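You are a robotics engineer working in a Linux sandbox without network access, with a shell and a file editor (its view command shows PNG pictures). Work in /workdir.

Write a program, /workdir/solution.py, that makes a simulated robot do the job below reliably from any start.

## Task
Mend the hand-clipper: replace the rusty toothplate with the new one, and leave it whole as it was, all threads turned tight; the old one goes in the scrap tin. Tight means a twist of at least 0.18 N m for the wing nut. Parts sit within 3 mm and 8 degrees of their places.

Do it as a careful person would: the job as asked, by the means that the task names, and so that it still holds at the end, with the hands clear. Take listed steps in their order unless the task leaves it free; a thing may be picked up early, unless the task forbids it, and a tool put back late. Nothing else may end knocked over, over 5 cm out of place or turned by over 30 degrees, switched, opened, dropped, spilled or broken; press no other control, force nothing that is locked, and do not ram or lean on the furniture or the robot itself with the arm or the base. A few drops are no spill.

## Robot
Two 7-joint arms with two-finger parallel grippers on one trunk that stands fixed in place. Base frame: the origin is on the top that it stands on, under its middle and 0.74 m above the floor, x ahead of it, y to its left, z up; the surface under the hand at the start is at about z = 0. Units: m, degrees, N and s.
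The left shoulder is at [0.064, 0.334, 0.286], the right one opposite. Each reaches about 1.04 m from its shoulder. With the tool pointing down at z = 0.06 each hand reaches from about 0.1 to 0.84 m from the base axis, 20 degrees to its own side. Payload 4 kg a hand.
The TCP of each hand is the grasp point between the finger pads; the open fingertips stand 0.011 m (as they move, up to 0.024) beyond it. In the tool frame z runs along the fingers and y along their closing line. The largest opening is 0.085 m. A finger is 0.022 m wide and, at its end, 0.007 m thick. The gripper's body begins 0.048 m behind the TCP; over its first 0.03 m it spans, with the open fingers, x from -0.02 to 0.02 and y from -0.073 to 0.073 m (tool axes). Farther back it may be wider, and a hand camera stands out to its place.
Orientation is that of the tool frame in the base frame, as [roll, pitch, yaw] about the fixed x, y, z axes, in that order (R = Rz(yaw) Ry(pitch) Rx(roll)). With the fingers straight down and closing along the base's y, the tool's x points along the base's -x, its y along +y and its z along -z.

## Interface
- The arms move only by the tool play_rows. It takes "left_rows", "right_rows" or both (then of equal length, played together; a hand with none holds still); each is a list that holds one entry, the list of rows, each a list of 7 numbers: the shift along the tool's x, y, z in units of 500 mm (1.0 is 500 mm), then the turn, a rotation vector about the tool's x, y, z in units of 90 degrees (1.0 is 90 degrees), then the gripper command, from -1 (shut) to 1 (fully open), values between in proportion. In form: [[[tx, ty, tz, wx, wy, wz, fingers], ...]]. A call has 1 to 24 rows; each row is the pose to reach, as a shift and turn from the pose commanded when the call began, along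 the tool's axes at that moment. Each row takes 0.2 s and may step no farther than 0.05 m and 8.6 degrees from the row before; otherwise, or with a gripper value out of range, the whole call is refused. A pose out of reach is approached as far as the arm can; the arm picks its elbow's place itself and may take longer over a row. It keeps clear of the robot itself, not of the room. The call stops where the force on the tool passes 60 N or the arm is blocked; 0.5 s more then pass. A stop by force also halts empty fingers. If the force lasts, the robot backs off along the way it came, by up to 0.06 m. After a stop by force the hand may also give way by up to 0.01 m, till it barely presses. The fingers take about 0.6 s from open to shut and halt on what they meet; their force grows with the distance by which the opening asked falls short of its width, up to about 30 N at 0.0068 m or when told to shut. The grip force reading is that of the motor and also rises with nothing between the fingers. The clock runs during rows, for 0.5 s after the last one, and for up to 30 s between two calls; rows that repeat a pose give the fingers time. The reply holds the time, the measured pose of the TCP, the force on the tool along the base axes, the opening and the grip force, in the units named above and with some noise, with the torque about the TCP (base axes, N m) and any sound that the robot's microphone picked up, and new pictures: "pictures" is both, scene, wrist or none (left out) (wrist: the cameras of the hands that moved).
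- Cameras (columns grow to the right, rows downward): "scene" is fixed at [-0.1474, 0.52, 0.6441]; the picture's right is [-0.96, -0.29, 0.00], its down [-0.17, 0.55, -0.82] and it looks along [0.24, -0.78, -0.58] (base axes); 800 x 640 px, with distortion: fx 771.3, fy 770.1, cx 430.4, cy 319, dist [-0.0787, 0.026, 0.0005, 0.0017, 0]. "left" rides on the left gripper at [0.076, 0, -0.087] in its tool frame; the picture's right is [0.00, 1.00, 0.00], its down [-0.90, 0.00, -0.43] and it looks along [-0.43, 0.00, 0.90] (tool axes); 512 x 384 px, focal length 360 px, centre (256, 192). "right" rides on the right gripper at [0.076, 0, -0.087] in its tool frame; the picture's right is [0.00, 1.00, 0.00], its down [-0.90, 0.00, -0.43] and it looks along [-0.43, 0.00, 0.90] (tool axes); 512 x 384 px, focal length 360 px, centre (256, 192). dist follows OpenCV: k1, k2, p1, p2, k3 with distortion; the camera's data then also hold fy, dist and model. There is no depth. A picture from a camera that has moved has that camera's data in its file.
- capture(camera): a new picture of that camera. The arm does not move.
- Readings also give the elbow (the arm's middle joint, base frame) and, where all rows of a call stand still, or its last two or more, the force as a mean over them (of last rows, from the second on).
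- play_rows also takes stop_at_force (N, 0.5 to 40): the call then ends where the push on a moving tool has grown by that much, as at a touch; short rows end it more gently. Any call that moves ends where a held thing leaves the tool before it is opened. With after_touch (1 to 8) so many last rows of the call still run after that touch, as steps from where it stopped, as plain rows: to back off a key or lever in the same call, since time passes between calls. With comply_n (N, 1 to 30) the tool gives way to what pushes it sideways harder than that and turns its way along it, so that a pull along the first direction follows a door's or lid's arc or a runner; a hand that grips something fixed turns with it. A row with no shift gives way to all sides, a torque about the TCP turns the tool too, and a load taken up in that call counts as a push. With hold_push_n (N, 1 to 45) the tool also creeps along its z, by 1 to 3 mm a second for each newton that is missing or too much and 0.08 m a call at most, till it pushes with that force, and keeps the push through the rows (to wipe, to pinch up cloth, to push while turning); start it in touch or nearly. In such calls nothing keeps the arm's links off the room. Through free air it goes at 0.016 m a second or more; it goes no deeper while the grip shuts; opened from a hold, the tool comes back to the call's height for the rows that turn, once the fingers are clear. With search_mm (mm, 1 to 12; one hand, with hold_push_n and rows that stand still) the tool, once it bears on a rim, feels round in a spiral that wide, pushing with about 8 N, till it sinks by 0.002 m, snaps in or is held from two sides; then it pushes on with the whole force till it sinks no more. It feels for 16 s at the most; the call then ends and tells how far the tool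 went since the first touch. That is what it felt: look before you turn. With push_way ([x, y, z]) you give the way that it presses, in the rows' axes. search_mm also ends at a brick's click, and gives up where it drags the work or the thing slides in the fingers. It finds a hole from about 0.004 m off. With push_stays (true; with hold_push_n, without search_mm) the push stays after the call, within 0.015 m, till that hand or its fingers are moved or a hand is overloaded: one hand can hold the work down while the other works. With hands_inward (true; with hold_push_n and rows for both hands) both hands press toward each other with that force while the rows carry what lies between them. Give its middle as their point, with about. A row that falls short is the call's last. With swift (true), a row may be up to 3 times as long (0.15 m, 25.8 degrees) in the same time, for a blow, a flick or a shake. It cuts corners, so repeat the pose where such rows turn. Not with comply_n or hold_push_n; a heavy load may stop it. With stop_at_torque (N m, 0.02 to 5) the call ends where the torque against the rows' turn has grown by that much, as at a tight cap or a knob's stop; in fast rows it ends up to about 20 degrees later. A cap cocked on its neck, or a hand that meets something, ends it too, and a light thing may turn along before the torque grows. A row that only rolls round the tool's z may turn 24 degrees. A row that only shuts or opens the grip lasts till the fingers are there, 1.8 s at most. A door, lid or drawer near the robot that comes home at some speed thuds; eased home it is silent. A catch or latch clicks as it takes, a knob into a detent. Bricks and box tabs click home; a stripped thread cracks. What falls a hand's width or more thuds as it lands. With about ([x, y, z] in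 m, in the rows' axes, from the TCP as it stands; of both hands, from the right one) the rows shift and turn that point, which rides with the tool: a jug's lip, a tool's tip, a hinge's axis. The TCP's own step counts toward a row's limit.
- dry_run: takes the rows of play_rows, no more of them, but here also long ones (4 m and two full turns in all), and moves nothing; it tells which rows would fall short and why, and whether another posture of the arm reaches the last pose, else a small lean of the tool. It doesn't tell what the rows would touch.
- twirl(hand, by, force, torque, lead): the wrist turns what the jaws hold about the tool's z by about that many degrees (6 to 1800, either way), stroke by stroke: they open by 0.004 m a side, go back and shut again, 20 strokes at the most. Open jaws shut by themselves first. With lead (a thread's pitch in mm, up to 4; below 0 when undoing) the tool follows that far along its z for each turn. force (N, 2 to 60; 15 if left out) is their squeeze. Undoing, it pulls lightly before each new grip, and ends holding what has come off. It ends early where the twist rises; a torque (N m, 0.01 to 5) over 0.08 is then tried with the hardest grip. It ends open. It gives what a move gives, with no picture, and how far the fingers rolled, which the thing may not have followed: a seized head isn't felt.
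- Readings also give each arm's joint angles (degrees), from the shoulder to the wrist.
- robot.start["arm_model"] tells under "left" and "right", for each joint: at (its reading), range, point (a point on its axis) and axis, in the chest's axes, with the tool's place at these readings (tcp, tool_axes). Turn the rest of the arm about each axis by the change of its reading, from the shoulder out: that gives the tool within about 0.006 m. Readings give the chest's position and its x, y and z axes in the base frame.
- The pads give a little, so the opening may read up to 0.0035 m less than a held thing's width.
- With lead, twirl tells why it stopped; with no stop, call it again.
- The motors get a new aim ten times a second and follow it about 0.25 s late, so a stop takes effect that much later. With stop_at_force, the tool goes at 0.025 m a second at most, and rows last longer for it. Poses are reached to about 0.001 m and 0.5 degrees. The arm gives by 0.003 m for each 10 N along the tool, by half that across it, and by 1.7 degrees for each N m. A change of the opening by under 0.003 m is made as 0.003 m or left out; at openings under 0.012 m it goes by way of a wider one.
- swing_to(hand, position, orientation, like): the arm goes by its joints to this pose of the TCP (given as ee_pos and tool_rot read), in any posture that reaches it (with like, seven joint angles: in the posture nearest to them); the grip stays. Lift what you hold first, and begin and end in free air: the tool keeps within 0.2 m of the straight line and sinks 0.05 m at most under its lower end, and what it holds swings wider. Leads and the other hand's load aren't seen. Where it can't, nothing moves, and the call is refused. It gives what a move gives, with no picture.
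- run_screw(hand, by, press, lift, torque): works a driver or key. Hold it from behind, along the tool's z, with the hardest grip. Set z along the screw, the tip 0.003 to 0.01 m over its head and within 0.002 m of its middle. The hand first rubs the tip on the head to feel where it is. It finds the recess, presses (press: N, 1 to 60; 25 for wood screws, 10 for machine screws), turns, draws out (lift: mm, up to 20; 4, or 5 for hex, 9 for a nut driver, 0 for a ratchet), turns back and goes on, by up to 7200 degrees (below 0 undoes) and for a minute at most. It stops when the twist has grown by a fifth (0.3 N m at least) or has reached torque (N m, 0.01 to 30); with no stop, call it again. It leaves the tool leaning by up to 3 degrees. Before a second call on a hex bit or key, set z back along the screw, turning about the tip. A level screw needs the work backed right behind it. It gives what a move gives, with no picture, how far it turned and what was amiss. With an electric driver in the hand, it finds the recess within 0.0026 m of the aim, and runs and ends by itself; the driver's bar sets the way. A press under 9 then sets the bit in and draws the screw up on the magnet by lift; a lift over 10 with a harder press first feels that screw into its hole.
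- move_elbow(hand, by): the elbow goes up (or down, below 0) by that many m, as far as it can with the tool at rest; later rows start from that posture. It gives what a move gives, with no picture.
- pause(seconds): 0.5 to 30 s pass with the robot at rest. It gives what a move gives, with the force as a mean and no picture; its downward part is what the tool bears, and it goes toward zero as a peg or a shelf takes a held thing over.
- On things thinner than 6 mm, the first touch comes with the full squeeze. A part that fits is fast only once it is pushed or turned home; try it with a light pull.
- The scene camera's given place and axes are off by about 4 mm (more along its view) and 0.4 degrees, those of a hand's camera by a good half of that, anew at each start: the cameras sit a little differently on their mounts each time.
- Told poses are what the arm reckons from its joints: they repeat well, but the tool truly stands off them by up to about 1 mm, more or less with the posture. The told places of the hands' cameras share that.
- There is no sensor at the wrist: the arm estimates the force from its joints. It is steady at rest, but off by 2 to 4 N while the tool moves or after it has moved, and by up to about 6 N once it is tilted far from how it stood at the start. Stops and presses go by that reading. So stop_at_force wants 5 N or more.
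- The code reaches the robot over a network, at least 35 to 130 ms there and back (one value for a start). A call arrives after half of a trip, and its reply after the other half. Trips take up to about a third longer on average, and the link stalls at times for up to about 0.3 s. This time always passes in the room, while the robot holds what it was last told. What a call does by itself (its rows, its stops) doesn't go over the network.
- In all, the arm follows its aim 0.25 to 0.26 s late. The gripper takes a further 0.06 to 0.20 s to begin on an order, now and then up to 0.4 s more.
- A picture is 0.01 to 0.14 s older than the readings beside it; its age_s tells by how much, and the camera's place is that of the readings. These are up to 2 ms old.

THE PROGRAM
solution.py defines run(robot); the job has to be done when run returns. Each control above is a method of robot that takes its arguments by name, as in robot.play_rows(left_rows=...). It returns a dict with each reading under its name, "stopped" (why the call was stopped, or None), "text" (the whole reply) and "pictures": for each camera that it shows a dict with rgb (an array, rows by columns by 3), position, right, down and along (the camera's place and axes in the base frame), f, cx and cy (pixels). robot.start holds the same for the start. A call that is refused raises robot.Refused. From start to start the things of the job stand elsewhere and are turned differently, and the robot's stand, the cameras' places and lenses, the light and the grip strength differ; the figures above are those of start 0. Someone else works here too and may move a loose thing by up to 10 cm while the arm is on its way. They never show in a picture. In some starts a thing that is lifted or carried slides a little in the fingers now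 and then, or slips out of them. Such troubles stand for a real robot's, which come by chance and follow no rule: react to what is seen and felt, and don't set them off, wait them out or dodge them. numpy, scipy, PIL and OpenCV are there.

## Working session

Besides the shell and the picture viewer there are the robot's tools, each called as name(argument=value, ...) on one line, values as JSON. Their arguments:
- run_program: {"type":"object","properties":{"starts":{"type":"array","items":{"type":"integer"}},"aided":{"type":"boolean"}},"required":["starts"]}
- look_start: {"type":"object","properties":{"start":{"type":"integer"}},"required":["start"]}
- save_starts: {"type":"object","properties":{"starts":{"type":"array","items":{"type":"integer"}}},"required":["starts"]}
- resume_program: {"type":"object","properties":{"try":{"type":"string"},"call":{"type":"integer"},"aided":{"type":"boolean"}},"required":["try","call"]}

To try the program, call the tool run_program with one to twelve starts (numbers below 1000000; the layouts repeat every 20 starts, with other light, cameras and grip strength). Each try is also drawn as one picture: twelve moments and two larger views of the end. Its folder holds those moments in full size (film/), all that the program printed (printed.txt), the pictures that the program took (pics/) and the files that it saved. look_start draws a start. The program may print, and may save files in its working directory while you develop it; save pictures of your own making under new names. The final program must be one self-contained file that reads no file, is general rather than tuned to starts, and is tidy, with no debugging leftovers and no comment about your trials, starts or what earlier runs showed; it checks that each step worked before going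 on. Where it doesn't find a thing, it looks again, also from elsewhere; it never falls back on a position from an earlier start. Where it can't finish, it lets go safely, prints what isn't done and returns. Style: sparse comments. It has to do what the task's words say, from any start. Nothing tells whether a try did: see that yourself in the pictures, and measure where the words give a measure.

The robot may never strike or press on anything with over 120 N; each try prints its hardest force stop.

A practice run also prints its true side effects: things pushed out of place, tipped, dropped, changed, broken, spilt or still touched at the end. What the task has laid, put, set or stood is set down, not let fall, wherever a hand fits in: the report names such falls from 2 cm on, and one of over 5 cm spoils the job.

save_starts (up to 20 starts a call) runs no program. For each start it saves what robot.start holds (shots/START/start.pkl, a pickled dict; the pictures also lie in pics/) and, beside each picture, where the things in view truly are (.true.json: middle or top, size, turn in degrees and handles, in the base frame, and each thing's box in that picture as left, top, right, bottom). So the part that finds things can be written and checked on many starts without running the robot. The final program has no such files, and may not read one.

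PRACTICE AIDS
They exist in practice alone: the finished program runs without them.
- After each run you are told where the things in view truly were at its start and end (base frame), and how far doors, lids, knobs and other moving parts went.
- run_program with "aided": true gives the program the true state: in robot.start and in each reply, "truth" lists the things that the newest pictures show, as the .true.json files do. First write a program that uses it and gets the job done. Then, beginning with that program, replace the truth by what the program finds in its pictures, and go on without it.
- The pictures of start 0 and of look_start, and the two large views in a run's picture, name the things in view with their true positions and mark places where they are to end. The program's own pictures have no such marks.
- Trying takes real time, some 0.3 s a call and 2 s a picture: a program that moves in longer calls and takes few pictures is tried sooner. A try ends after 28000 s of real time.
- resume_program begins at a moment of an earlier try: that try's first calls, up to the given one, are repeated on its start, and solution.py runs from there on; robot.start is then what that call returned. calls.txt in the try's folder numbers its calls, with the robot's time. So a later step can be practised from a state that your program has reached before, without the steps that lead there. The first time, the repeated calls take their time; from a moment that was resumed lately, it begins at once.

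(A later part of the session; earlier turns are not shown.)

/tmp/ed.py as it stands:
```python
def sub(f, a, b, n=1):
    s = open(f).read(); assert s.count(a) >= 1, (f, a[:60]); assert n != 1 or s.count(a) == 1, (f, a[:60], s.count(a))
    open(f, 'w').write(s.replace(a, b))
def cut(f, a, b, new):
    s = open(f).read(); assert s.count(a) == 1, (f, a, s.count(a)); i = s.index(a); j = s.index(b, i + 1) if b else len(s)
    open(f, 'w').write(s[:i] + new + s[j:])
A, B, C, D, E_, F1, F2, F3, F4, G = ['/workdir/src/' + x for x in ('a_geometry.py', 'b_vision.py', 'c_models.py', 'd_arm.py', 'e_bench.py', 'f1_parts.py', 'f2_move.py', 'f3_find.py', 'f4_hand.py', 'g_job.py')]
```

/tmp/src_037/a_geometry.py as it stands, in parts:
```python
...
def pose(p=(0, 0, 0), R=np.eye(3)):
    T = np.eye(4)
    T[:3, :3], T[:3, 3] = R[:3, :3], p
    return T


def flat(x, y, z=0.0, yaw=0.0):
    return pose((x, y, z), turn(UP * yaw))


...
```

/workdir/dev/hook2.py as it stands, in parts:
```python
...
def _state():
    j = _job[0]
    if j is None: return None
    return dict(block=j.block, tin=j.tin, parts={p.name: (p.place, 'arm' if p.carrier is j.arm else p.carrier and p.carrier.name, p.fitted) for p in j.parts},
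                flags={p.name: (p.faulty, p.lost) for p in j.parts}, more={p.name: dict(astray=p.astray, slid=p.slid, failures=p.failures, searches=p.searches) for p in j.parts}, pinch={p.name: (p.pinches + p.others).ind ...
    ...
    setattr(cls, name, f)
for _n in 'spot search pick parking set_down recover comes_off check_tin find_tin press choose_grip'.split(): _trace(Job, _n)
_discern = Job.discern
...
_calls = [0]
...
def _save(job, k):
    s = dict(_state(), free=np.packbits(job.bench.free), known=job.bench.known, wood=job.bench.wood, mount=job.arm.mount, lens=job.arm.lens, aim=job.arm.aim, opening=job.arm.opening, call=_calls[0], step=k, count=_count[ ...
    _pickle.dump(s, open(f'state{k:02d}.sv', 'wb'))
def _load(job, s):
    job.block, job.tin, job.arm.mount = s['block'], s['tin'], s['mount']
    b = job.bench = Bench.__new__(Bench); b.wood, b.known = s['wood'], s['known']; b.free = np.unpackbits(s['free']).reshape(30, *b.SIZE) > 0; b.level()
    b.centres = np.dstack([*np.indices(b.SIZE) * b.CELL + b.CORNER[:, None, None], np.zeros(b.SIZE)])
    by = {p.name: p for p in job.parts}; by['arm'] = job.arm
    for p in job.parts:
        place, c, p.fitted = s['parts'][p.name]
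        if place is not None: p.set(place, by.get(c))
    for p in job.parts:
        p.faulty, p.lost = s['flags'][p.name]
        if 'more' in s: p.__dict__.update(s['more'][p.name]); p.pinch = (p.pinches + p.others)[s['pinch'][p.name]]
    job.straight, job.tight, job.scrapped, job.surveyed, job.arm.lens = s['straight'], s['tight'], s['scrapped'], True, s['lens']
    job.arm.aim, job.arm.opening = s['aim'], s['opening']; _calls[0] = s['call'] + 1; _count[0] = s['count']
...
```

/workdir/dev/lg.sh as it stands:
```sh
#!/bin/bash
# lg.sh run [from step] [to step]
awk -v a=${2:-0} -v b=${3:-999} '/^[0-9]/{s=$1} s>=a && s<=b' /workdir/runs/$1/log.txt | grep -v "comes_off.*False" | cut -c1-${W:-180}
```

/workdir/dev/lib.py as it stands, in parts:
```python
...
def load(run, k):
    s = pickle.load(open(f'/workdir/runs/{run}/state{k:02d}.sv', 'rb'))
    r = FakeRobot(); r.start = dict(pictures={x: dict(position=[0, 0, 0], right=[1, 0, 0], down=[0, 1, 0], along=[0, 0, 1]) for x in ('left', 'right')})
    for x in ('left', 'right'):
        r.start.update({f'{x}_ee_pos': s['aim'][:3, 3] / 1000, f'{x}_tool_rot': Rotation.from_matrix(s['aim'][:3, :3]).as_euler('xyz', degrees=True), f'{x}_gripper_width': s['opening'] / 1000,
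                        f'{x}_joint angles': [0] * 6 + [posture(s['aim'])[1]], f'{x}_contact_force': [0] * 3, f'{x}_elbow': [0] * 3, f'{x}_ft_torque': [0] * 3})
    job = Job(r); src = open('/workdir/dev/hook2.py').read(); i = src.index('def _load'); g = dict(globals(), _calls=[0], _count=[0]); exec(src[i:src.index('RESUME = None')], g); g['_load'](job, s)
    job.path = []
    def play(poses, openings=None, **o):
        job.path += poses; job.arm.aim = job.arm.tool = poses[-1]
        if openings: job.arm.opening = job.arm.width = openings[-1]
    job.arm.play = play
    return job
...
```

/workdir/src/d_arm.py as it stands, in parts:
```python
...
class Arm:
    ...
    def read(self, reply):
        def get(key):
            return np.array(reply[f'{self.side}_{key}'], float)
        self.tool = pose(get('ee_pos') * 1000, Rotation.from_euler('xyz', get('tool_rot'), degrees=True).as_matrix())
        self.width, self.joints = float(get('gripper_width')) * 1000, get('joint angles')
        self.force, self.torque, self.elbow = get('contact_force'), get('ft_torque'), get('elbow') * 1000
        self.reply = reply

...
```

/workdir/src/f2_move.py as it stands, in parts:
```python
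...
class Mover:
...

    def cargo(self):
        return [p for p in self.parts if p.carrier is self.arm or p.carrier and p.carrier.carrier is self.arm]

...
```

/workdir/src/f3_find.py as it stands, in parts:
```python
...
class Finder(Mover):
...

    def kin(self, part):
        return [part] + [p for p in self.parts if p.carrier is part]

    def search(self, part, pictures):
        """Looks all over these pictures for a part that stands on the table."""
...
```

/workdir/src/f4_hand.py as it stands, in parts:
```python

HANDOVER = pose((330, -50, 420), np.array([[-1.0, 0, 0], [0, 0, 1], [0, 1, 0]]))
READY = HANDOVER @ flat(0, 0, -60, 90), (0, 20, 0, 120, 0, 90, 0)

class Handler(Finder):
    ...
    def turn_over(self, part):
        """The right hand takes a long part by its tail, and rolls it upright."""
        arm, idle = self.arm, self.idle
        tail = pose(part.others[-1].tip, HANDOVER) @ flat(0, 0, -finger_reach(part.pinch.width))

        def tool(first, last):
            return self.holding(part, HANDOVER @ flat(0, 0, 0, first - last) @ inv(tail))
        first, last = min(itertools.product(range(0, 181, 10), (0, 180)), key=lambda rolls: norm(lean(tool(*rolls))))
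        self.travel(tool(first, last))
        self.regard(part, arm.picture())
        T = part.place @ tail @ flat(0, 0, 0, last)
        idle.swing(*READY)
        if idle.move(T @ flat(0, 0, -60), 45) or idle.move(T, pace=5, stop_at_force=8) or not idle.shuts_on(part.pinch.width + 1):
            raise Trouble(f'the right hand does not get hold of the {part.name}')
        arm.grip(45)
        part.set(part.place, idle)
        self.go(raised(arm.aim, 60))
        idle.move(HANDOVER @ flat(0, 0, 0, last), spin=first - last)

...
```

```bash
cd /workdir; cat src/b_vision.py; cat /tmp/ik.py
```

```text
def finger_reach(width):
    """How far the fingertips stand beyond the TCP."""
    return np.sqrt(57.15 ** 2 - (width / 2 - 5.5) ** 2) - 32.5


def hand_solids(width):
    h, tip = width / 2, finger_reach(width)
    pad = box(-11, 11, h, h + 7.5, tip - 38, tip)
    finger = np.array([(x, h + y, tip + z) for x in (-13.5, 13.5) for y, z in ((6, -18), (12, -19), (32, -50), (24, -58), (2, -46))])
    link = np.array([(x, y, z) for x in (-19.5, 19.5) for y, z in ((h + 1, tip - 40), (h + 12, tip - 40), (6, -68), (20, -74))])
    strut = np.array([(x, y, z) for x in (-14, 14) for y, z in ((h + 20, tip - 48), (h + 32, tip - 48), (h + 32, -75), (28, -75))])
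    return [s for solid in (pad, finger, link, strut) for s in pair(solid, 1)]


HANDS = {}


def hand_shape(width):
    width = round(width)
    if width not in HANDS:
        HANDS[width] = Shape(hand_solids(width), step=5)
    return HANDS[width]


def camera_pose(data):
    axes = np.stack([data['right'], data['down'], data['along']], 1)
    return pose(np.array(data['position']) * 1000, Rotation.from_matrix(axes).as_matrix())


class Picture:
    def __init__(self, data, tool, width):
        self.told = camera_pose(data)
        self.place(np.eye(4))
        self.focal = np.array([data['f'], data.get('fy', data['f'])], float)
        self.centre = np.array([data['cx'], data['cy']], float)
        self.dist = np.array(data['dist'], float) if data.get('dist') is not None else np.zeros(5)
        self.rgb = np.asarray(data['rgb'])
        self.size = np.array(self.rgb.shape[1::-1])
        r, g, b = cv2.split(cv2.GaussianBlur(self.rgb.astype(np.float32), (0, 0), 0.7))
        light = (r + g + b) / 3 + 20
        self.features = cv2.merge([13 * np.sqrt(light), 130 * (r - b) / light, 130 * (r + b - 2 * g) / light * 0.7])
        r, g, b = np.log([r + 8, g + 8, b + 8])
        self.tint = cv2.GaussianBlur(cv2.merge([r - b, r + b - 2 * g, (r + g + b) / 3]), (0, 0), 0.8)
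        self.tool, self.width, self.cached = tool, width, None

    def place(self, mount):
        self.camera = self.told @ mount
        self.eye, self.view = self.camera[:3, 3], inv(self.camera)

    def painted(self, shade):
        """The same view, showing only this shade."""
        other = copy.copy(self)
        other.features, other.cached = cv2.GaussianBlur(np.dstack([shade] * 3) * 60, (0, 0), 0.8), None
        return other

    def project(self, points):
        local = apply(self.view, points)
        xy = local[..., :2] / np.maximum(local[..., 2:], 1)
        if self.dist.any():
            k1, k2, p1, p2, k3 = self.dist[:5]
            x, y = xy[..., 0], xy[..., 1]
            r2 = np.minimum(x * x + y * y, 1.2)
            gain = 1 + r2 * (k1 + r2 * (k2 + r2 * k3))
            xy = np.stack([x * gain + 2 * p1 * x * y + p2 * (r2 + 2 * x * x), y * gain + p1 * (r2 + 2 * y * y) + 2 * p2 * x * y], -1)
        return xy * self.focal + self.centre

    def ground(self, pixels, z):
        """Where the rays through these pixels meet the height z."""
        K = np.array([[self.focal[0], 0, self.centre[0]], [0, self.focal[1], self.centre[1]], [0, 0, 1]])
        xy = cv2.undistortPoints(np.reshape(pixels, (-1, 1, 2)).astype(float), K, self.dist)[:, 0]
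        rays = np.c_[xy, np.ones(len(xy))] @ self.camera[:3, :3].T
        return (self.eye + rays * (z - self.eye[2]) / np.minimum(rays[:, 2:], -1e-3)).reshape(*np.shape(pixels)[:-1], 3)

    def spots(self, z):
        return self.ground(np.moveaxis(np.indices(self.size[::-1])[::-1], 0, 2), z)

    def scale(self, point):
        """mm for each pixel."""
        return apply(self.view, point)[2] / self.focal[0]

    def inside(self, pixels, border=3):
        return ((pixels >= border) & (pixels < self.size - border)).all(-1)

    def sample(self, image, pixels):
        pixels = pixels.astype(np.float32)
        return cv2.remap(image, pixels[..., 0], pixels[..., 1], cv2.INTER_LINEAR, borderMode=cv2.BORDER_REPLICATE)

    def cover(self, solids, T, grow):
        """The pixels that these solids take up."""
        mask = np.zeros(self.rgb.shape[:2], np.uint8)
        for solid in solids:
            points = apply(T, solid)
            if apply(self.view, points)[:, 2].min() > 5:
                cv2.fillConvexPoly(mask, cv2.convexHull(self.project(points).round().astype(np.int32)), 1)
        return cv2.dilate(mask, np.ones((2 * grow + 1,) * 2, np.uint8)) > 0

    def ridges(self):
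        """For twelve directions, how well an edge near each pixel faces that way."""
        if self.cached is None:
            gx, gy = (cv2.Sobel(self.features, cv2.CV_32F, *d, scale=1 / 8) for d in ((1, 0), (0, 1)))
            a, b, energy = (cv2.GaussianBlur(v.sum(2), (0, 0), 0.7) for v in (gx * gx - gy * gy, 2 * gx * gy, gx * gx + gy * gy))
            facing = [np.maximum((a * np.cos(t) + b * np.sin(t)) / (energy + 30), 0) ** 3 for t in np.arange(12) * np.pi / 6]
            self.cached = np.array([cv2.dilate(f.astype(np.float32), np.ones((3, 3), np.uint8)) for f in facing])
            self.cached -= 0.6 * self.cached.mean(0)
            self.cached[:, [0, -1]] = self.cached[:, :, [0, -1]] = 0
        return self.cached

    def edges(self, shape, T, others=(), clip=True):
        """The shape's visible edge points: their indices, places, pixels and normals in the picture."""
        index = shape.outline(apply(inv(T), self.eye))
        points = apply(T, shape.points[index])
        pixels = self.project(points)
        along = self.project(points + shape.tangents[index] @ T[:3, :3].T) - pixels
        seen = norm(along, axis=1) * norm(points - self.eye, axis=1) > 0.3 * self.focal[0]
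        screens = [(s, S, -0.25) for s, S in others]
        if clip:
            seen &= self.inside(pixels)
            screens.append((hand_shape(self.width), self.tool, 1.0))
        for screen, S, margin in screens:
            S = inv(S)
            seen[seen] = ~screen.hides(apply(S, points[seen]), apply(S, self.eye), margin)
        index, normals = index[seen], unit(along[seen])[:, ::-1] * (-1, 1)
        return index, points[seen], pixels[seen] + normals * shape.bias[index, None], normals

    def rate(self, shape, T, shifts):
        """Roughly how well the shape fits the picture at each of these shifts from T."""
        _, points, _, normals = self.edges(shape, T, clip=False)
        if len(points) < 12:
            return np.zeros(len(shifts))
        some = np.linspace(0, len(points) - 1, 80).astype(int)
        way = np.round(np.arctan2(normals[some, 1], normals[some, 0]) * 12 / np.pi).astype(int) % 12
        u = np.clip(self.project(points[some] + shifts[:, None]).round(), 0, self.size - 1).astype(int)
        return self.ridges()[way, u[..., 1], u[..., 0]].mean(1)

    def match(self, pixels, normals, reach):
        """For each edge point the offset to the likeliest edge in the picture, and that edge's quality."""
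        n = int(np.ceil(2 * reach + 2)) * 2
        steps = np.arange(-n, n + 1) / 2
        line = pixels[:, None] + steps[None, :, None] * normals[:, None]
        side = np.c_[normals[:, 1], -normals[:, 0]][:, None] * 1.2
        left, mid, right = (self.sample(self.features, line + k * side) for k in (-1, 0, 1))
        profile = (left + mid + right) / 3
        across = norm(profile[:, 2:] - profile[:, :-2], axis=2)
        lengthwise = norm(left - right, axis=2)[:, 1:-1] / 2.4
        quality = across ** 2 / (across ** 2 + 2 * lengthwise ** 2 + 6.0 ** 2)
        a, b, c = across[:, :-2], across[:, 1:-1], across[:, 2:]
        merit = np.where((b >= a) & (b > c), quality[:, 1:-1] * b ** 0.3, 0) * np.exp(-0.5 * (steps[2:-2] / reach) ** 2)
        rows, k = np.arange(len(pixels)), merit.argmax(1)
        a, b, c = a[rows, k], b[rows, k], c[rows, k]
        offsets = steps[2:-2][k] + np.clip(0.25 * (a - c) / np.minimum(a - 2 * b + c, -1e-6), -0.25, 0.25)
        return offsets, quality[:, 1:-1][rows, k] * (merit[rows, k] > 0)

    def jacobian(self, points, normals, pivot):
        """Pixels along the normals for each mm and degree that the points move about the pivot."""
        local = apply(self.view, points)
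        n = normals * self.focal
        rate = (np.c_[n, -(n * local[:, :2]).sum(1) / local[:, 2]] / local[:, 2:]) @ self.view[:3, :3]
        return np.c_[rate, np.radians(np.cross(points - pivot, rate))]


def nudge(T, step, pivot):
    return pose(step[:3]) @ about(pivot, turn(step[3:])) @ T


def weigh(shape, index, offsets, quality, reach):
    return quality * shape.length[index] / (1 + (offsets / (0.6 * reach)) ** 2)


def fit(shape, T, pictures, slack, frame=None, others=(), reaches=(4, 2.5, 1.5, 1, 0.8)):
    """Move the shape till its edges lie on the pictures'. slack: how far it is expected to go along and about frame's axes."""
    frame = pose(apply(T, shape.middle)) if frame is None else frame
    pivot, axes = frame[:3, 3], np.kron(np.eye(2), frame[:3, :3])
    stiffness, moved, score = np.diag(np.maximum(slack, 1e-3) ** -2.0), np.zeros(6), 0.0
    for reach in reaches:
        H, g, found, total = stiffness.copy(), -stiffness @ moved, 0.0, 10.0
        for picture in pictures:
            index, points, pixels, normals = picture.edges(shape, T, others)
            if len(index):
                offsets, quality = picture.match(pixels, normals, reach)
                J = picture.jacobian(points, normals, pivot) @ axes
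                weights = weigh(shape, index, offsets, quality, reach)
                H += J.T @ (J * weights[:, None])
                g += J.T @ (weights * offsets)
                found += (shape.length[index] * quality * np.exp(-offsets ** 2 / 2)).sum()
                total += shape.length[index].sum()
        step = np.linalg.solve(H, g)
        T, moved, score = nudge(T, axes @ step, pivot), moved + step, found / total
    return T, score


def imprint(shape, T, picture, others):
    """A copy of the shape with the edges just as this picture shows them."""
    index, _, pixels, normals = picture.edges(shape, T, others)
    seen = copy.copy(shape)
    seen.bias, seen.length = shape.bias.copy(), 0.15 * shape.length
    if len(index):
        offsets, quality = picture.match(pixels, normals, 1)
        good = (np.abs(offsets) < 1.5) & (quality > 0.3)
        seen.bias[index[good]], seen.length[index[good]] = offsets[good], (shape.length[index] * quality)[good]
    return seen


def sweep(shape, rest, picture, mask, keep, yaws=360, stride=2):
    """The likeliest poses of a shape that lies as in rest, with its middle on a pixel of the mask."""
    middle, guesses = apply(rest, shape.middle), []
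    rest = flat(-middle[0], -middle[1]) @ rest
    pixels = np.argwhere(mask[::stride, ::stride])[:, ::-1] * stride
    if not len(pixels):
        return []
    spots = picture.ground(pixels, middle[2]) * (1, 1, 0)
    tiles = pixels // (36 * stride) @ (1, 100)
    for tile in np.unique(tiles):
        near, best = spots[tiles == tile], []
        centre = near.mean(0)
        distance = norm(picture.eye - centre)
        if distance < 900:
            for yaw in np.arange(0, yaws, np.clip(0.35 * stride * distance / shape.radius, 3, 15)):
                scores = picture.rate(shape, flat(*centre, yaw) @ rest, near - centre)
                best.append((scores.max(), flat(*near[scores.argmax()], yaw) @ rest))
        guesses += sorted(best, key=lambda g: -g[0])[:3]
    return sorted(guesses, key=lambda g: -g[0])[:keep]


def triangulate(shape, T, pictures):
    """Moves the shape along the first camera's line of sight to where the others see it best."""
    shifts = np.outer(np.arange(-20, 21), unit(apply(T, shape.middle) - pictures[0].eye))
    return pose(shifts[sum(p.rate(shape, T, shifts) for p in pictures[1:]).argmax()]) @ T


def calibrate(shape, T, pictures, others):
    """The camera's true place on its mount, and with it that of a shape that stands on the table."""
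    mount = np.eye(4)
    stiffness, moved = np.diag(np.array([3, 3, 3, 0.5, 0.5, 0.5, 20, 20, 5]) ** -2.0), np.zeros(9)
    for reach in (8, 6, 4, 4, 3, 2, 2, 1.5, 1, 1, 0.8, 0.8):
        H, g = stiffness.copy(), -stiffness @ moved
        for picture in pictures:
            picture.place(mount)
            index, points, pixels, normals = picture.edges(shape, T, [(other, T) for other in others])
            if len(index):
                offsets, quality = picture.match(pixels, normals, reach)
                J = np.c_[-picture.jacobian(points, normals, picture.eye) @ np.kron(np.eye(2), picture.camera[:3, :3]),
                          picture.jacobian(points, normals, T[:3, 3])[:, [0, 1, 5]]]
                weights = weigh(shape, index, offsets, quality, reach) / 20
                H += J.T @ (J * weights[:, None])
                g += J.T @ (weights * offsets)
        step = np.linalg.solve(H, g)
        mount, moved = mount @ pose(step[:3], turn(step[3:6])), moved + step
        T = nudge(T, np.array([*step[6:8], 0, 0, 0, step[8]]), T[:3, 3])
    for picture in pictures:
        picture.place(mount)
    return mount, T
exec(open('/workdir/dev/lib.py').read())
from scipy.optimize import least_squares
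s=pickle.load(open(glob.glob('/workdir/shots/*/start.pkl')[0],'rb')); m=s['arm_model']['right']
def fk(q):
    T=np.eye(4); pts=[]
    for a,at,p,ax in zip(q,m['at'],m['point'],m['axis']):
        p=np.array(p)*1000+(0,0,286); pts.append(apply(T,p)); T=T@about(p,turn(np.array(ax)*(a-at)))
    return T@pose(np.array(m['tcp'])*1000+(0,0,286),np.array(m['tool_axes']).T), pts
R=np.array(m['range'])
def ik(G,q0,w=0.0):
    def f(q):
        T,p=fk(q); return np.r_[(T-G)[:3,3],3*rotvec(inv(G)@T),0.02*(q-q0),w*(p[3][2]-720)]
    q=least_squares(f,q0,bounds=R.T).x; return q, norm(f(q)[:6]), fk(q)[1][3]
if __name__=='__main__':
  rng=np.random.default_rng(0); seen=set()
  for _ in range(40):
    q,e,el=ik(READY[0],rng.uniform(*R.T*0.8 if 0 else (R[:,0]+5,R[:,1]-5)),0.02)
    k=tuple((q/25).round())
    if e<1 and k not in seen: seen.add(k); print(q.round(),el.round())
```

```bash
cd /workdir; cat > /tmp/e1.py <<'P'
exec(open('/tmp/ed.py').read())
sub(F4, "pose((330, -50, 420), np", "pose((360, -50, 410), np")
sub(F4, "READY = HANDOVER @ flat(0, 0, -60, 90), (0, 20, 0, 120, 0, 90, 0)", "READY = HANDOVER @ flat(0, 0, -60, -90), (-43, 25, -28, 126, -70, 90, -34)")
sub(F4, "itertools.product(range(0, 181, 10), (0, 180))", "itertools.product(range(-180, 1, 10), (0, -180))")
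H='/workdir/dev/hook2.py'
sub(H, "'arm' if p.carrier is j.arm else p.carrier and p.carrier.name", "'arm' if p.carrier is j.arm else 'idle' if p.carrier is j.idle else p.carrier and p.carrier.name")
sub(H, "by['arm'] = job.arm", "by['arm'] = job.arm; by['idle'] = job.idle; job.rest = s.get('rest') or (job.idle.aim, job.idle.joints); job.idle.aim, job.idle.opening = s.get('idle') or (job.idle.aim, job.idle.opening)\n    if np.allclose(job.idle.aim, job.rest[0]): job.idle.aim = job.rest[0]")
sub(H, "call=_calls[0], step=k,", "call=_calls[0], step=k, rest=job.rest, idle=(job.idle.aim, job.idle.opening),")
sub(H, "'spot search pick parking set_down recover comes_off check_tin find_tin press choose_grip'", "'spot search pick parking set_down recover comes_off check_tin find_tin press choose_grip turn_over take_back'")
P
python /tmp/e1.py; cat dev/dry.py; cat dev/lib.py; dev/lg.sh 037_start90 9 | head -60
```

```text
exec(open('/workdir/dev/lib.py').read())
def dry(r, verbose=False, tweak=None):
    global fit, imprint
    job = load(r, 1); P = [pk(f) for f in sorted(glob.glob(f'/workdir/runs/{r}/*.pk'))[:12]]
    T, pts = leaflet_pts(truth(P)['clipper leaflet']); X = apply(T, pts)
    from scipy.spatial import cKDTree; tree = cKDTree(X)
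    arm = job.arm; real = arm.play
    def play(poses, openings=None, **o):
        who = sys._getframe(2).f_code.co_name
        up = {'set_down': 7, 'press': 2, 'entries': 11 if job.nut.carrier else 0}.get(who, 0) if o.get('stop_at_force') == 5 else 0
        real([raised(P, up) for P in poses], openings)
        if openings and openings[-1] == 0: arm.width = job.cur.pinch.width - 0.7
        return 'touch' if up else None
    arm.play = play; job.limber = arm.raise_elbow = lambda: None; arm.picture = lambda: None; arm.twist = lambda: 0
    job.spot = lambda *a: True; job.regard = job.sight = lambda *a: None; job.showing = lambda *a: None; job.sprung = lambda *a: True; job.find_tin = lambda *a: True
    def check_tin(): job.view(job.tin[:3, 3], 260); job.scrapped = True
    job.check_tin = check_tin
    job.comes_off = lambda: job.nut.fitted
    def tighten():
        job.grasp_nut(job.window()); job.tight = True; job.let_go(job.nut); job.nut.set(job.block)
    job.tighten = tighten
    fit = lambda shape, T, *a, **k: (T, 1); imprint = lambda s, *a: s
    if tweak: tweak(job)
    out = []; t0 = time.time()
    for k in range(60):
        step = job.next_step()
        if not step: break
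        job.cur = step[2] if len(step) > 2 else job.nut; n = len(job.path); arm.joints[6] = posture(arm.aim)[1]
        ok = job.attempt(*step); path = job.path[n:]
        gap = min(tree.query(apply(P, hand_points(40)))[0].min() for P in path[::2]) if path else 99
        out.append((step[0], ok, gap, max([P[2, 3] for P in path] or [0]), max([strain(P) for P in path] or [0])))
        if verbose: print(k, *[round(v) if isinstance(v, float) else v for v in out[-1]], job.cur.middle.round(), 'tilt %.0f' % tilt_of(job.cur.place), 'lean', lean(arm.aim).round(), 'h %.0f' % heading(arm.aim))
    print(r, 'steps', len(out), 'troubles', sum(not o[1] for o in out), 'gap %.0f' % min(o[2] for o in out), min(out, key=lambda o: o[2])[0], '| top', [round(o[3]) for o in out if 'lay' in o[0] or 'put on' in o[0]], 'strain %.0f' % max(o[4] for o in out), 'cpu %.0f' % (time.time() - t0))
    return job
if __name__ == '__main__' and len(sys.argv) > 1:
    for r in sys.argv[1:]: dry(r, len(sys.argv) == 2)
import pickle, glob, sys, re, time
for f in sorted(glob.glob('/workdir/src/*.py')):
    exec(compile(open(f).read(), f, 'exec'))
CAL = {s: np.load(f'/workdir/dev/cal{s}.npy') for s in (5, 16)}
def mount_of(s): return pose(CAL[s][:3] * 1000, turn(np.degrees(CAL[s][3:])))
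def old(name):
    f = glob.glob('/workdir/runs/' + name.replace('/', '*/') + '.pkl')[0]
    d = pickle.load(open(f, 'rb'))
    p = Picture(d['pic'], pose(d['p'] * 1000, d['R']), d['w'] * 1000)
    s = int(re.search(r'start(\d+)', f).group(1))
    if s in CAL: p.place(mount_of(s))
    p.name = name
    return p
def draw(pic, items, scale=3, crop=None, hand=False):
    im = cv2.resize(pic.rgb[..., ::-1], None, fx=scale, fy=scale, interpolation=cv2.INTER_CUBIC)
    allp = []
    for k, (shape, T) in enumerate(items):
        idx, X, u, n = pic.edges(shape, T, [o for j, o in enumerate(items) if j != k])
        allp.append(u)
        for q in (u + 0.5) * scale - 0.5: cv2.circle(im, (int(round(q[0] * 16)), int(round(q[1] * 16))), 14, [(0, 0, 255), (0, 255, 0), (255, 0, 255)][k % 3], -1, cv2.LINE_AA, 4)
    if hand:
        h = hand_shape(pic.width); i = h.outline(apply(inv(pic.tool), pic.eye))
        for q in (pic.project(apply(pic.tool, h.points[i])) + 0.5) * scale: cv2.circle(im, (int(np.clip(q[0], -9, 9999)), int(np.clip(q[1], -9, 9999))), 2, (0, 255, 255), -1)
    if crop:
        u = np.vstack(allp[:1]); c = (u.min(0) + u.max(0)) / 2 if len(u) else pic.size / 2
        c = np.clip(c, np.array(crop) / 2, pic.size - np.array(crop) / 2)
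        x0, y0 = ((c - np.array(crop) / 2) * scale).astype(int)
        im = im[y0:y0 + int(crop[1] * scale), x0:x0 + int(crop[0] * scale)].copy()
    cv2.putText(im, getattr(pic, 'name', ''), (3, 12), 0, 0.45, (0, 255, 255), 1)
    return im
def sheet(ims, cols, out='/tmp/m1.png'):
    h = max(i.shape[0] for i in ims); w = max(i.shape[1] for i in ims)
    M = np.zeros((-(-len(ims) // cols) * h, cols * w, 3), np.uint8)
    for k, im in enumerate(ims): M[k // cols * h:k // cols * h + im.shape[0], k % cols * w:k % cols * w + im.shape[1]] = im
    cv2.imwrite(out, M)
np.set_printoptions(precision=2, suppress=True, linewidth=200)
def pk(f):
    if not f.startswith('/'): f = sorted(glob.glob('/workdir/runs/' + f.replace('/', '*/') + '*.pk'))[0]
    d = pickle.load(open(f, 'rb')); d['pic']['rgb'] = cv2.imdecode(d['pic']['rgb'], 1)
    p = Picture(d['pic'], d['tool'], d['width']); p.place(d['mount']); p.name = '/'.join(f.split('/')[-2:])[:-3]; p.d = d
    return p
def pks(run, pat=''):
    return [pk(f) for f in sorted(glob.glob(f'/workdir/runs/{run}*/*{pat}*.pk'))]
def small(p, s=0.6):
    im = cv2.resize(p.rgb[..., ::-1], None, fx=s, fy=s, interpolation=cv2.INTER_AREA); cv2.putText(im, p.name[:44], (3, 12), 0, 0.4, (0, 255, 255), 1); return im
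def run_pics(r): return [pk(f) for f in sorted(glob.glob(f'/workdir/runs/{r}/*.pk'))]
def truth(P):
    out = {}
    for p in P:
        t = p.d['truth']
        for x in (t['things'] if isinstance(t, dict) else t or []): out[x['name']] = x
    return out
NAMES={'wing nut':NUT,'washer':WASHER,'head cover':COVER,'finger lever':LEVER,'thumb handle':HANDLE,'new toothplate':PLATE,'rusty toothplate':PLATE,'spring':SPRING}
def compare(P):
    for p in P:
        st=p.d['state']; tr=truth([p])
        for n,(T,c,f) in st['parts'].items():
            t=tr.get(n.replace('washer','brass washer'))
            if t and T is not None and c=='arm':
                X=apply(T,NAMES[n].corners); print(p.name[-22:],n,'est',apply(T,NAMES[n].middle).round(1),round(yaw_of(T),1),'true',np.array(t['centre'])*1000,t['yaw'],'tilt',t['tilt'],'z',np.array(t['foot_top_z'])*1000,X[:,2].min().round(1))
class FakeRobot:
    class Refused(Exception): pass
def load(run, k):
    s = pickle.load(open(f'/workdir/runs/{run}/state{k:02d}.sv', 'rb'))
    r = FakeRobot(); r.start = dict(pictures={x: dict(position=[0, 0, 0], right=[1, 0, 0], down=[0, 1, 0], along=[0, 0, 1]) for x in ('left', 'right')})
    for x in ('left', 'right'):
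        r.start.update({f'{x}_ee_pos': s['aim'][:3, 3] / 1000, f'{x}_tool_rot': Rotation.from_matrix(s['aim'][:3, :3]).as_euler('xyz', degrees=True), f'{x}_gripper_width': s['opening'] / 1000,
                        f'{x}_joint angles': [0] * 6 + [posture(s['aim'])[1]], f'{x}_contact_force': [0] * 3, f'{x}_elbow': [0] * 3, f'{x}_ft_torque': [0] * 3})
    job = Job(r); src = open('/workdir/dev/hook2.py').read(); i = src.index('def _load'); g = dict(globals(), _calls=[0], _count=[0]); exec(src[i:src.index('RESUME = None')], g); g['_load'](job, s)
    job.path = []
    def play(poses, openings=None, **o):
        job.path += poses; job.arm.aim = job.arm.tool = poses[-1]
        if openings: job.arm.opening = job.arm.width = openings[-1]
    job.arm.play = play
    return job
def mapview(job, paths=(), s=3):
    h = job.bench.relief(job.things(), 0); im = cv2.applyColorMap(np.clip(h * 255 / 300, 0, 255).astype(np.uint8), cv2.COLORMAP_JET); im[h == 0] = 255
    im = cv2.resize(im, None, fx=s, fy=s, interpolation=cv2.INTER_NEAREST)
    for pts in paths:
        for q in (pts[:, :2] - job.bench.CORNER) / 3 * s: cv2.circle(im, (int(q[1]), int(q[0])), 1, (0, 0, 0), -1)
    return im[::-1, ::-1].copy()
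def leaflet_pts(t):
    c = np.array(t['centre']) * 1000; T = flat(c[0], c[1], 0, t['yaw'])
    return T, np.array([(x, -96 + s * 152, s * 265) for x in np.linspace(-208, 208, 100) for s in np.linspace(0, 1, 40)])
def bench_of(r):
    P = [pk(f) for f in sorted(glob.glob(f'/workdir/runs/{r}/*.pk'))[:13]]
    st = P[-1].d['state']
    b = Bench(P[:7]); b.explain(BLOCK.solids, st['block']); b.explain(TIN.solids, st['tin'])
    for p in P[7:11]: b.carve(p)
    b.explain(PLATE.solids, st['parts']['new toothplate'][0])
    return b, st, P
9 find the finger lever | call 152 t 306 cpu 40
      discern #31 finger lever [ 218.19 -169.18    8.  ] 100.16195977802212 score 0.61 cpu 41 [ 220.81 -126.23    6.11] yaw 109 tilt 177 ([0.221, -0.127, 0.005], 7.0, 180, [0.0, 0.
   t316 spot #31 spring (217.3 -187.9 51.8 y109.3 t177.5) w85.2 False  score 0.00
   t316 spot #31 spring (217.3 -187.9 51.8 y109.3 t177.5) w85.2 False  score 0.00
   t316 spot #31 spring (217.3 -187.9 51.8 y109.3 t177.5) w85.2 False  score 0.00
   t316 recover #31 finger lever (217.3 -187.9 51.8 y109.3 t177.5) w85.2 None   fitted False astray True
10 find the spring | call 161 t 316 cpu 82
      discern #35 spring [ 212.91 -166.38    1.93] 130 score 0.30 cpu 2 [ 284.36 -124.76   12.54] yaw -171 tilt 99 ([0.282, -0.122, 0.006], 139.0, 115, [-0.002, 0.014])
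      discern #46 spring [ 283.62 -124.6     8.  ] 27.92478239662084 score 0.47 cpu 2 [ 280.38 -121.51    7.01] yaw 142 tilt 86 ([0.282, -0.122, 0.006], 139.0, 115, [-0.002, 0.014]
   t402 recover #46 spring (266.9 -136.9 -44.8 y138.8 t0.0) w85.2 None   fitted False astray False
11 pick up the finger lever | call 201 t 402 cpu 89
   t406 choose_grip #46 finger lever (217.3 -187.9 51.8 y109.3 t177.5) w85.2 (233.6 -62.5 30.2 y-100.5 t169.5)   pinch 9.3 lean [-10.49   0.02   0.  ]
   t409 spot #47 finger lever (216.9 -189.0 51.8 y109.0 t177.5) w85.2 True  score 0.50
   t409 choose_grip #47 finger lever (216.9 -189.0 51.8 y109.0 t177.5) w85.2 (232.6 -56.0 28.7 y-100.8 t169.5)   pinch 9.3 lean [-10.49   0.09   0.  ]
      play {'stop_at_force': 8} touch at [234.4 -55.7  44.9] goal [232.58 -55.99  28.74] F [0.  2.5 0.7] tq [-0.07 -0.07 -0.08] q7 -124.8 []
   TROUBLE Trouble('the fingers met something beside the finger lever') call 207 at (233.3 -55.8 75.1 y-100.6 t169.5) on.py", line 1196, in approach
      play {'stop_at_force': 20} None at [233.5 -56.  134.4] goal [233.1 -55.9 135. ] F [-0.1  0.9 -0.5] tq [-0.01  0.01 -0.09] q7 -136.9 []
12 find the finger lever | call 209 t 418 cpu 91
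      discern #51 finger lever [ 221.89 -145.17    8.  ] 100.16195977802212 score 0.60 cpu 74 [ 220.78 -126.96    6.08] yaw -18 tilt 179 ([0.221, -0.127, 0.005], 7.0, 180, [0.0, 0.
   t428 recover #51 finger lever (215.4 -188.2 51.8 y-18.0 t179.2) w85.2 None   fitted False astray True
13 pick up the finger lever | call 218 t 428 cpu 165
   t459 choose_grip #51 finger lever (215.4 -188.2 51.8 y-18.0 t179.2) w85.2 (230.6 -51.5 27.4 y-77.7 t168.8)   pinch 9.3 lean [-10.99  -2.16   0.  ]
   t464 spot #52 finger lever (215.4 -188.9 51.8 y-18.2 t179.2) w85.2 True  score 0.51
   t464 choose_grip #52 finger lever (215.4 -188.9 51.8 y-18.2 t179.2) w85.2 (231.9 -56.1 28.2 y-78.0 t168.8)   pinch 9.3 lean [-11.    -2.11   0.  ]
      play {'stop_at_force': 8} touch at [232.1 -55.9  43.8] goal [231.87 -56.12  28.19] F [-0.8  2.7  0.9] tq [-0.21 -0.08 -0.12] q7 -125.0 []
   TROUBLE Trouble('the fingers met something beside the finger lever') call 224 at (232.5 -55.6 74.3 y-76.1 t168.7) on.py", line 1196, in approach
      play {'stop_at_force': 20} None at [232.5 -56.1 133.7] goal [231.81 -56.13 133.59] F [1.1 1.1 0.3] tq [ 0.02  0.2  -0.04] q7 -137.5 []
14 find the finger lever | call 226 t 473 cpu 167
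      discern #56 finger lever [ 222.12 -143.89    8.  ] 100.16195977802212 score 0.60 cpu 77 [ 220.86 -126.87    6.36] yaw -26 tilt 179 ([0.221, -0.127, 0.005], 7.0, 180, [0.0, 0.
   t484 recover #56 finger lever (215.5 -188.2 51.8 y-25.6 t179.1) w85.2 None   fitted False astray True
15 pick up the finger lever | call 235 t 484 cpu 245
   t515 choose_grip #56 finger lever (215.5 -188.2 51.8 y-25.6 t179.1) w85.2 (230.6 -51.4 27.6 y-76.8 t168.9)   pinch 9.3 lean [-10.9   -2.24   0.  ]
   t521 spot #57 finger lever (214.9 -189.4 51.8 y-26.0 t179.1) w85.2 True  score 0.53
   t521 choose_grip #57 finger lever (214.9 -189.4 51.8 y-26.0 t179.1) w85.2 (231.5 -56.6 28.4 y-77.2 t168.9)   pinch 9.3 lean [-10.91  -2.17   0.  ]
      play {'stop_at_force': 8} touch at [232.1 -56.3  44. ] goal [231.52 -56.6   28.36] F [0.7 1.6 0.4] tq [-0.13 -0.06 -0.04] q7 -123.5 []
   TROUBLE Trouble('the fingers met something beside the finger lever') call 242 at (231.1 -56.1 73.9 y-76.8 t168.7) on.py", line 1196, in approach
      play {'stop_at_force': 20} None at [231.6 -55.5 132.6] goal [231.44 -56.62 134.2 ] F [ 0.9  1.2 -1.1] tq [-0.08  0.03 -0.06] q7 -135.7 []
16 find the finger lever | call 244 t 532 cpu 247
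      discern #61 finger lever [ 222.   -145.25    8.  ] 100.16195977802212 score 0.58 cpu 87 [ 220.88 -126.88    6.7 ] yaw 1 tilt 179 ([0.221, -0.127, 0.005], 7.0, 180, [0.0, 0.01
   t542 recover #61 finger lever (215.7 -188.2 51.8 y1.0 t179.1) w85.2 None   fitted False astray True
17 pick up the finger lever | call 253 t 542 cpu 335
   t573 choose_grip #61 finger lever (215.7 -188.2 51.8 y1.0 t179.1) w85.2 (230.7 -51.4 27.5 y-79.0 t168.9)   pinch 9.3 lean [-10.9   -2.02   0.  ]
   t579 spot #62 finger lever (215.4 -189.1 51.8 y0.7 t179.1) w85.2 True  score 0.51
   t579 choose_grip #62 finger lever (215.4 -189.1 51.8 y0.7 t179.1) w85.2 (231.9 -56.3 28.3 y-79.3 t168.9)   pinch 9.3 lean [-10.92  -1.96   0.  ]
      play {'stop_at_force': 8} touch at [232.  -56.3  43.8] goal [231.91 -56.29  28.32] F [0.4 3.1 0.7] tq [-0.27 -0.01  0.02] q7 -127.8 []
   TROUBLE Trouble('the fingers met something beside the finger lever') call 261 at (231.7 -55.8 74.3 y-81.3 t168.5) on.py", line 1196, in approach
      play {'stop_at_force': 20} None at [231.6 -55.5 134. ] goal [231.89 -56.29 133.72] F [ 1.7  1.4 -1. ] tq [ 0.03  0.04 -0.11] q7 -139.1 []
18 find the finger lever | call 263 t 590 cpu 337
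      discern #66 finger lever [ 221.82 -145.59    8.  ] 100.16195977802212 score 0.59 cpu 79 [ 220.91 -126.8     6.68] yaw -63 tilt 179 ([0.221, -0.127, 0.005], 7.0, 180, [0.0, 0.
   t600 recover #66 finger lever (215.2 -188.2 51.6 y-63.4 t178.8) w85.2 None   fitted False astray True
19 pick up the finger lever | call 272 t 600 cpu 416
   t631 choose_grip #66 finger lever (215.2 -188.2 51.6 y-63.4 t178.8) w85.2 (230.5 -51.4 27.9 y-72.5 t168.9)   pinch 9.3 lean [-10.78  -2.63   0.  ]
   t637 spot #67 finger lever (214.7 -189.3 51.6 y-63.8 t178.8) w85.2 True  score 0.54
   t637 choose_grip #67 finger lever (214.7 -189.3 51.6 y-63.8 t178.8) w85.2 (231.4 -56.4 28.6 y-72.8 t168.9)   pinch 9.3 lean [-10.79  -2.58   0.  ]
      play {'stop_at_force': 8} touch at [231.2 -56.1  43.6] goal [231.42 -56.43  28.63] F [0.7 1.2 0.5] tq [-0.03  0.07  0.16] q7 -126.4 []
   TROUBLE Trouble('the fingers met something beside the finger lever') call 278 at (230.5 -57.4 74.2 y-72.3 t168.7) on.py", line 1196, in approach
      play {'stop_at_force': 20} None at [231.  -57.1 133.9] goal [231.24 -56.46 133.58] F [ 2.3  1.2 -1.3] tq [-0.04  0.27  0.  ] q7 -138.6 []
```

```bash
cd /workdir; dev/build.sh runs/037_start90/state11.sv; ls runs | tail -15
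```

```text
035_start74
035_start78
036_start68
037_start80
037_start81
037_start82
037_start83
037_start84
037_start85
037_start86
037_start88
037_start89
037_start90
037_start91
037_start99resume at call 201
```

resume_program(try="037_start90", call=201, aided=true)

```text
start 90: the program ran to its end; ended at 449 s after 22 calls; force stops 0; side effects: hc lever is still touched; picture: runs/038_start90/film.png
truly, at the start (base frame, m): new toothplate middle [0.049, 0.157, 0.007], turned -25.0 degrees; thumb handle middle [0.122, -0.079, 0.044], turned 0.0 degrees; finger lever middle [0.153, -0.074, 0.047], turned 0.0 degrees; head cover middle [0.14, -0.016, 0.051], turned 0.0 degrees; brass washer middle [0.14, -0.015, 0.066], turned 0.0 degrees; wing nut middle [0.14, -0.015, 0.079], turned 0.0 degrees; rusty toothplate middle [0.14, 0.007, 0.042], turned 0.0 degrees; scrap tin top [0.198, 0.152, 0.004], turned -37.0 degrees; clipper leaflet middle [0.445, -0.134, 0.133], turned -93.0 degrees; scrap tin middle [0.198, 0.152, 0.012], turned -37.0 degrees
truly, at the end (base frame, m): new toothplate middle [0.049, 0.157, 0.007], turned -25.0 degrees; thumb handle middle [0.122, -0.079, 0.043], turned 0.0 degrees; finger lever middle [0.344, 0.032, 0.411], turned -1.0 degrees; head cover middle [0.265, -0.09, 0.011], turned 4.0 degrees; brass washer middle [0.249, 0.039, 0.004], turned 8.0 degrees; wing nut middle [0.248, -0.02, 0.01], turned 9.0 degrees; rusty toothplate middle [0.14, 0.007, 0.042], turned 0.0 degrees; scrap tin top [0.198, 0.152, 0.004], turned -37.0 degrees; clipper leaflet middle [0.445, -0.134, 0.133], turned -93.0 degrees
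solution.py:1742: UserWarning: Gimbal lock detected. Setting third angle to zero since it is not possible to uniquely determine all angles.
  del _fits[:]; r = real(self, *a, **k)
CRASH 14 AttributeError("'Arm' object has no attribute 'carrier'") call 223
```

```bash
cd /workdir; dev/lg.sh 038_start90 0 | head -60
```

```text
11 pick up the finger lever | call 202 t 403 cpu 1
   t406 spot #47 finger lever (216.9 -188.5 51.8 y109.3 t177.5) w85.2 True  score 0.56
   t414 pick #48 finger lever (217.0 -188.2 92.5 y105.7 t177.5) w9.6 None  score 0.51
12 turn over the finger lever | call 211 t 414 cpu 1
      regard #49 finger lever still 0.61 slid 0.56 d [ 0.52 -0.1  -0.73] [ 0.04  0.4  -0.05]  true-est [-0.7  0.6 -0.8] tilt 177
      play {'stop_at_force': 8} None at [358.8 -50.2 409.9] goal [358.31 -49.87 410.53] F [-1.3 -0.5 -0.2] tq [ 0.16  0.03 -0.26] q7 -121.2 []
   t442 turn_over #49 finger lever (327.2 90.4 362.4 y0.3 t0.5) w44.8 None  
13 take back the finger lever | call 222 t 442 cpu 2
Traceback (most recent call last):
  File "solution.py", line 1831, in run
    job.work(); print('steps', _k[0])
    ~~~~~~~~^^
  File "solution.py", line 1672, in work
    if not self.attempt(*step):
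           ~~~~~~~~~~~~^^^^^^^
  File "solution.py", line 1659, in attempt
    step(*arguments)
    ~~~~^^^^^^^^^^^^
  File "solution.py", line 1742, in f
    del _fits[:]; r = real(self, *a, **k)
                      ~~~~^^^^^^^^^^^^^^^
  File "solution.py", line 1313, in take_back
    self.hover(part.place @ grip, 45, (60,))
    ~~~~~~~~~~^^^^^^^^^^^^^^^^^^^^^^^^^^^^^^
  File "solution.py", line 938, in hover
    relief = self.bench.relief(self.things(*self.cargo()), 12)
                                            ~~~~~~~~~~^^
  File "solution.py", line 869, in cargo
    return [p for p in self.parts if p.carrier is self.arm or p.carrier and p.carrier.carrier is self.arm]
                                                                            ^^^^^^^^^^^^^^^^^
AttributeError: 'Arm' object has no attribute 'carrier'
```

View /workdir/runs/038_start90/film.png

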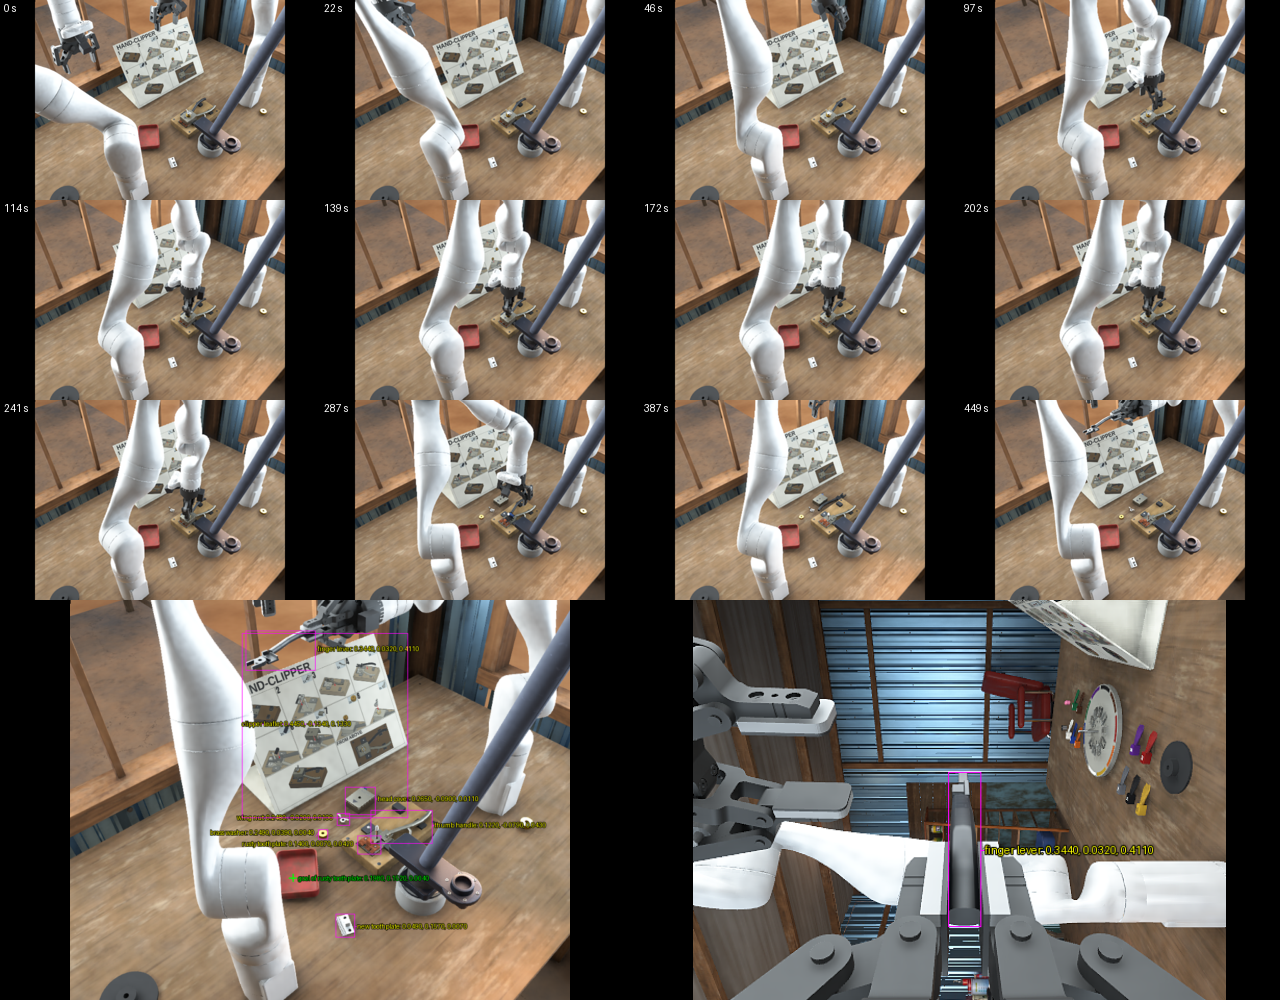

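```bash
cd /workdir; cat > /tmp/e1.py <<'P'
exec(open('/tmp/ed.py').read())
sub(F2, "return [p for p in self.parts if p.carrier is self.arm or p.carrier and p.carrier.carrier is self.arm]", "return [q for p in self.parts if p.carrier is self.arm for q in self.kin(p)]")
sub(F3, '''    def kin(self, part):
        return [part] + [p for p in self.parts if p.carrier is part]

''', '')
sub(F2, '''    def cargo(self):''', '''    def kin(self, part):
        return [part] + [p for p in self.parts if p.carrier is part]

    def cargo(self):''')
sub(F4, "flat(0, 0, -60, -90), (-43, 25, -28, 126, -70, 90, -34)", "flat(0, 0, -60, -80), (-43, 25, -28, 126, -70, 90, -24)")
P
python /tmp/e1.py; dev/build.sh runs/038_start90/state13.sv
```

```text
resume at call 222
```

resume_program(try="038_start90", call=222, aided=true)

```text
start 90: the program ran to its end; ended at 1006 s after 396 calls; force stops 0; side effects: none; picture: runs/039_start90/film.png
truly, at the start (base frame, m): new toothplate middle [0.049, 0.157, 0.007], turned -25.0 degrees; thumb handle middle [0.122, -0.079, 0.044], turned 0.0 degrees; finger lever middle [0.153, -0.074, 0.047], turned 0.0 degrees; head cover middle [0.14, -0.016, 0.051], turned 0.0 degrees; brass washer middle [0.14, -0.015, 0.066], turned 0.0 degrees; wing nut middle [0.14, -0.015, 0.079], turned 0.0 degrees; rusty toothplate middle [0.14, 0.007, 0.042], turned 0.0 degrees; scrap tin top [0.198, 0.152, 0.004], turned -37.0 degrees; clipper leaflet middle [0.445, -0.134, 0.133], turned -93.0 degrees; scrap tin middle [0.198, 0.152, 0.012], turned -37.0 degrees
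truly, at the end (base frame, m): new toothplate middle [0.14, 0.007, 0.042], turned 0.0 degrees; thumb handle middle [0.122, -0.08, 0.043], turned 1.0 degrees; finger lever middle [0.153, -0.074, 0.047], turned -1.0 degrees; coil spring middle [0.282, -0.122, 0.006], turned 139.0 degrees; head cover middle [0.265, -0.09, 0.011], turned 4.0 degrees; brass washer middle [0.249, 0.039, 0.004], turned 8.0 degrees; wing nut middle [0.248, -0.02, 0.01], turned 9.0 degrees; rusty toothplate middle [0.198, 0.152, 0.011], turned 0.0 degrees; scrap tin top [0.198, 0.152, 0.004], turned -37.0 degrees; clipper leaflet middle [0.445, -0.134, 0.133], turned -93.0 degrees; scrap tin middle [0.198, 0.152, 0.012], turned -37.0 degrees; brass thumb nut middle [-0.04, -0.315, 0.007], turned -89.0 degrees
take back the finger lever: the finger lever was not between the fingers
pick up the finger lever: the finger lever is not where it was
pick up the spring: the spring is not where it was
pick up the spring: the spring is not where it was
pick up the spring: the spring is not where it was
pick up the spring: the spring is not where it was
stopped at 37
```

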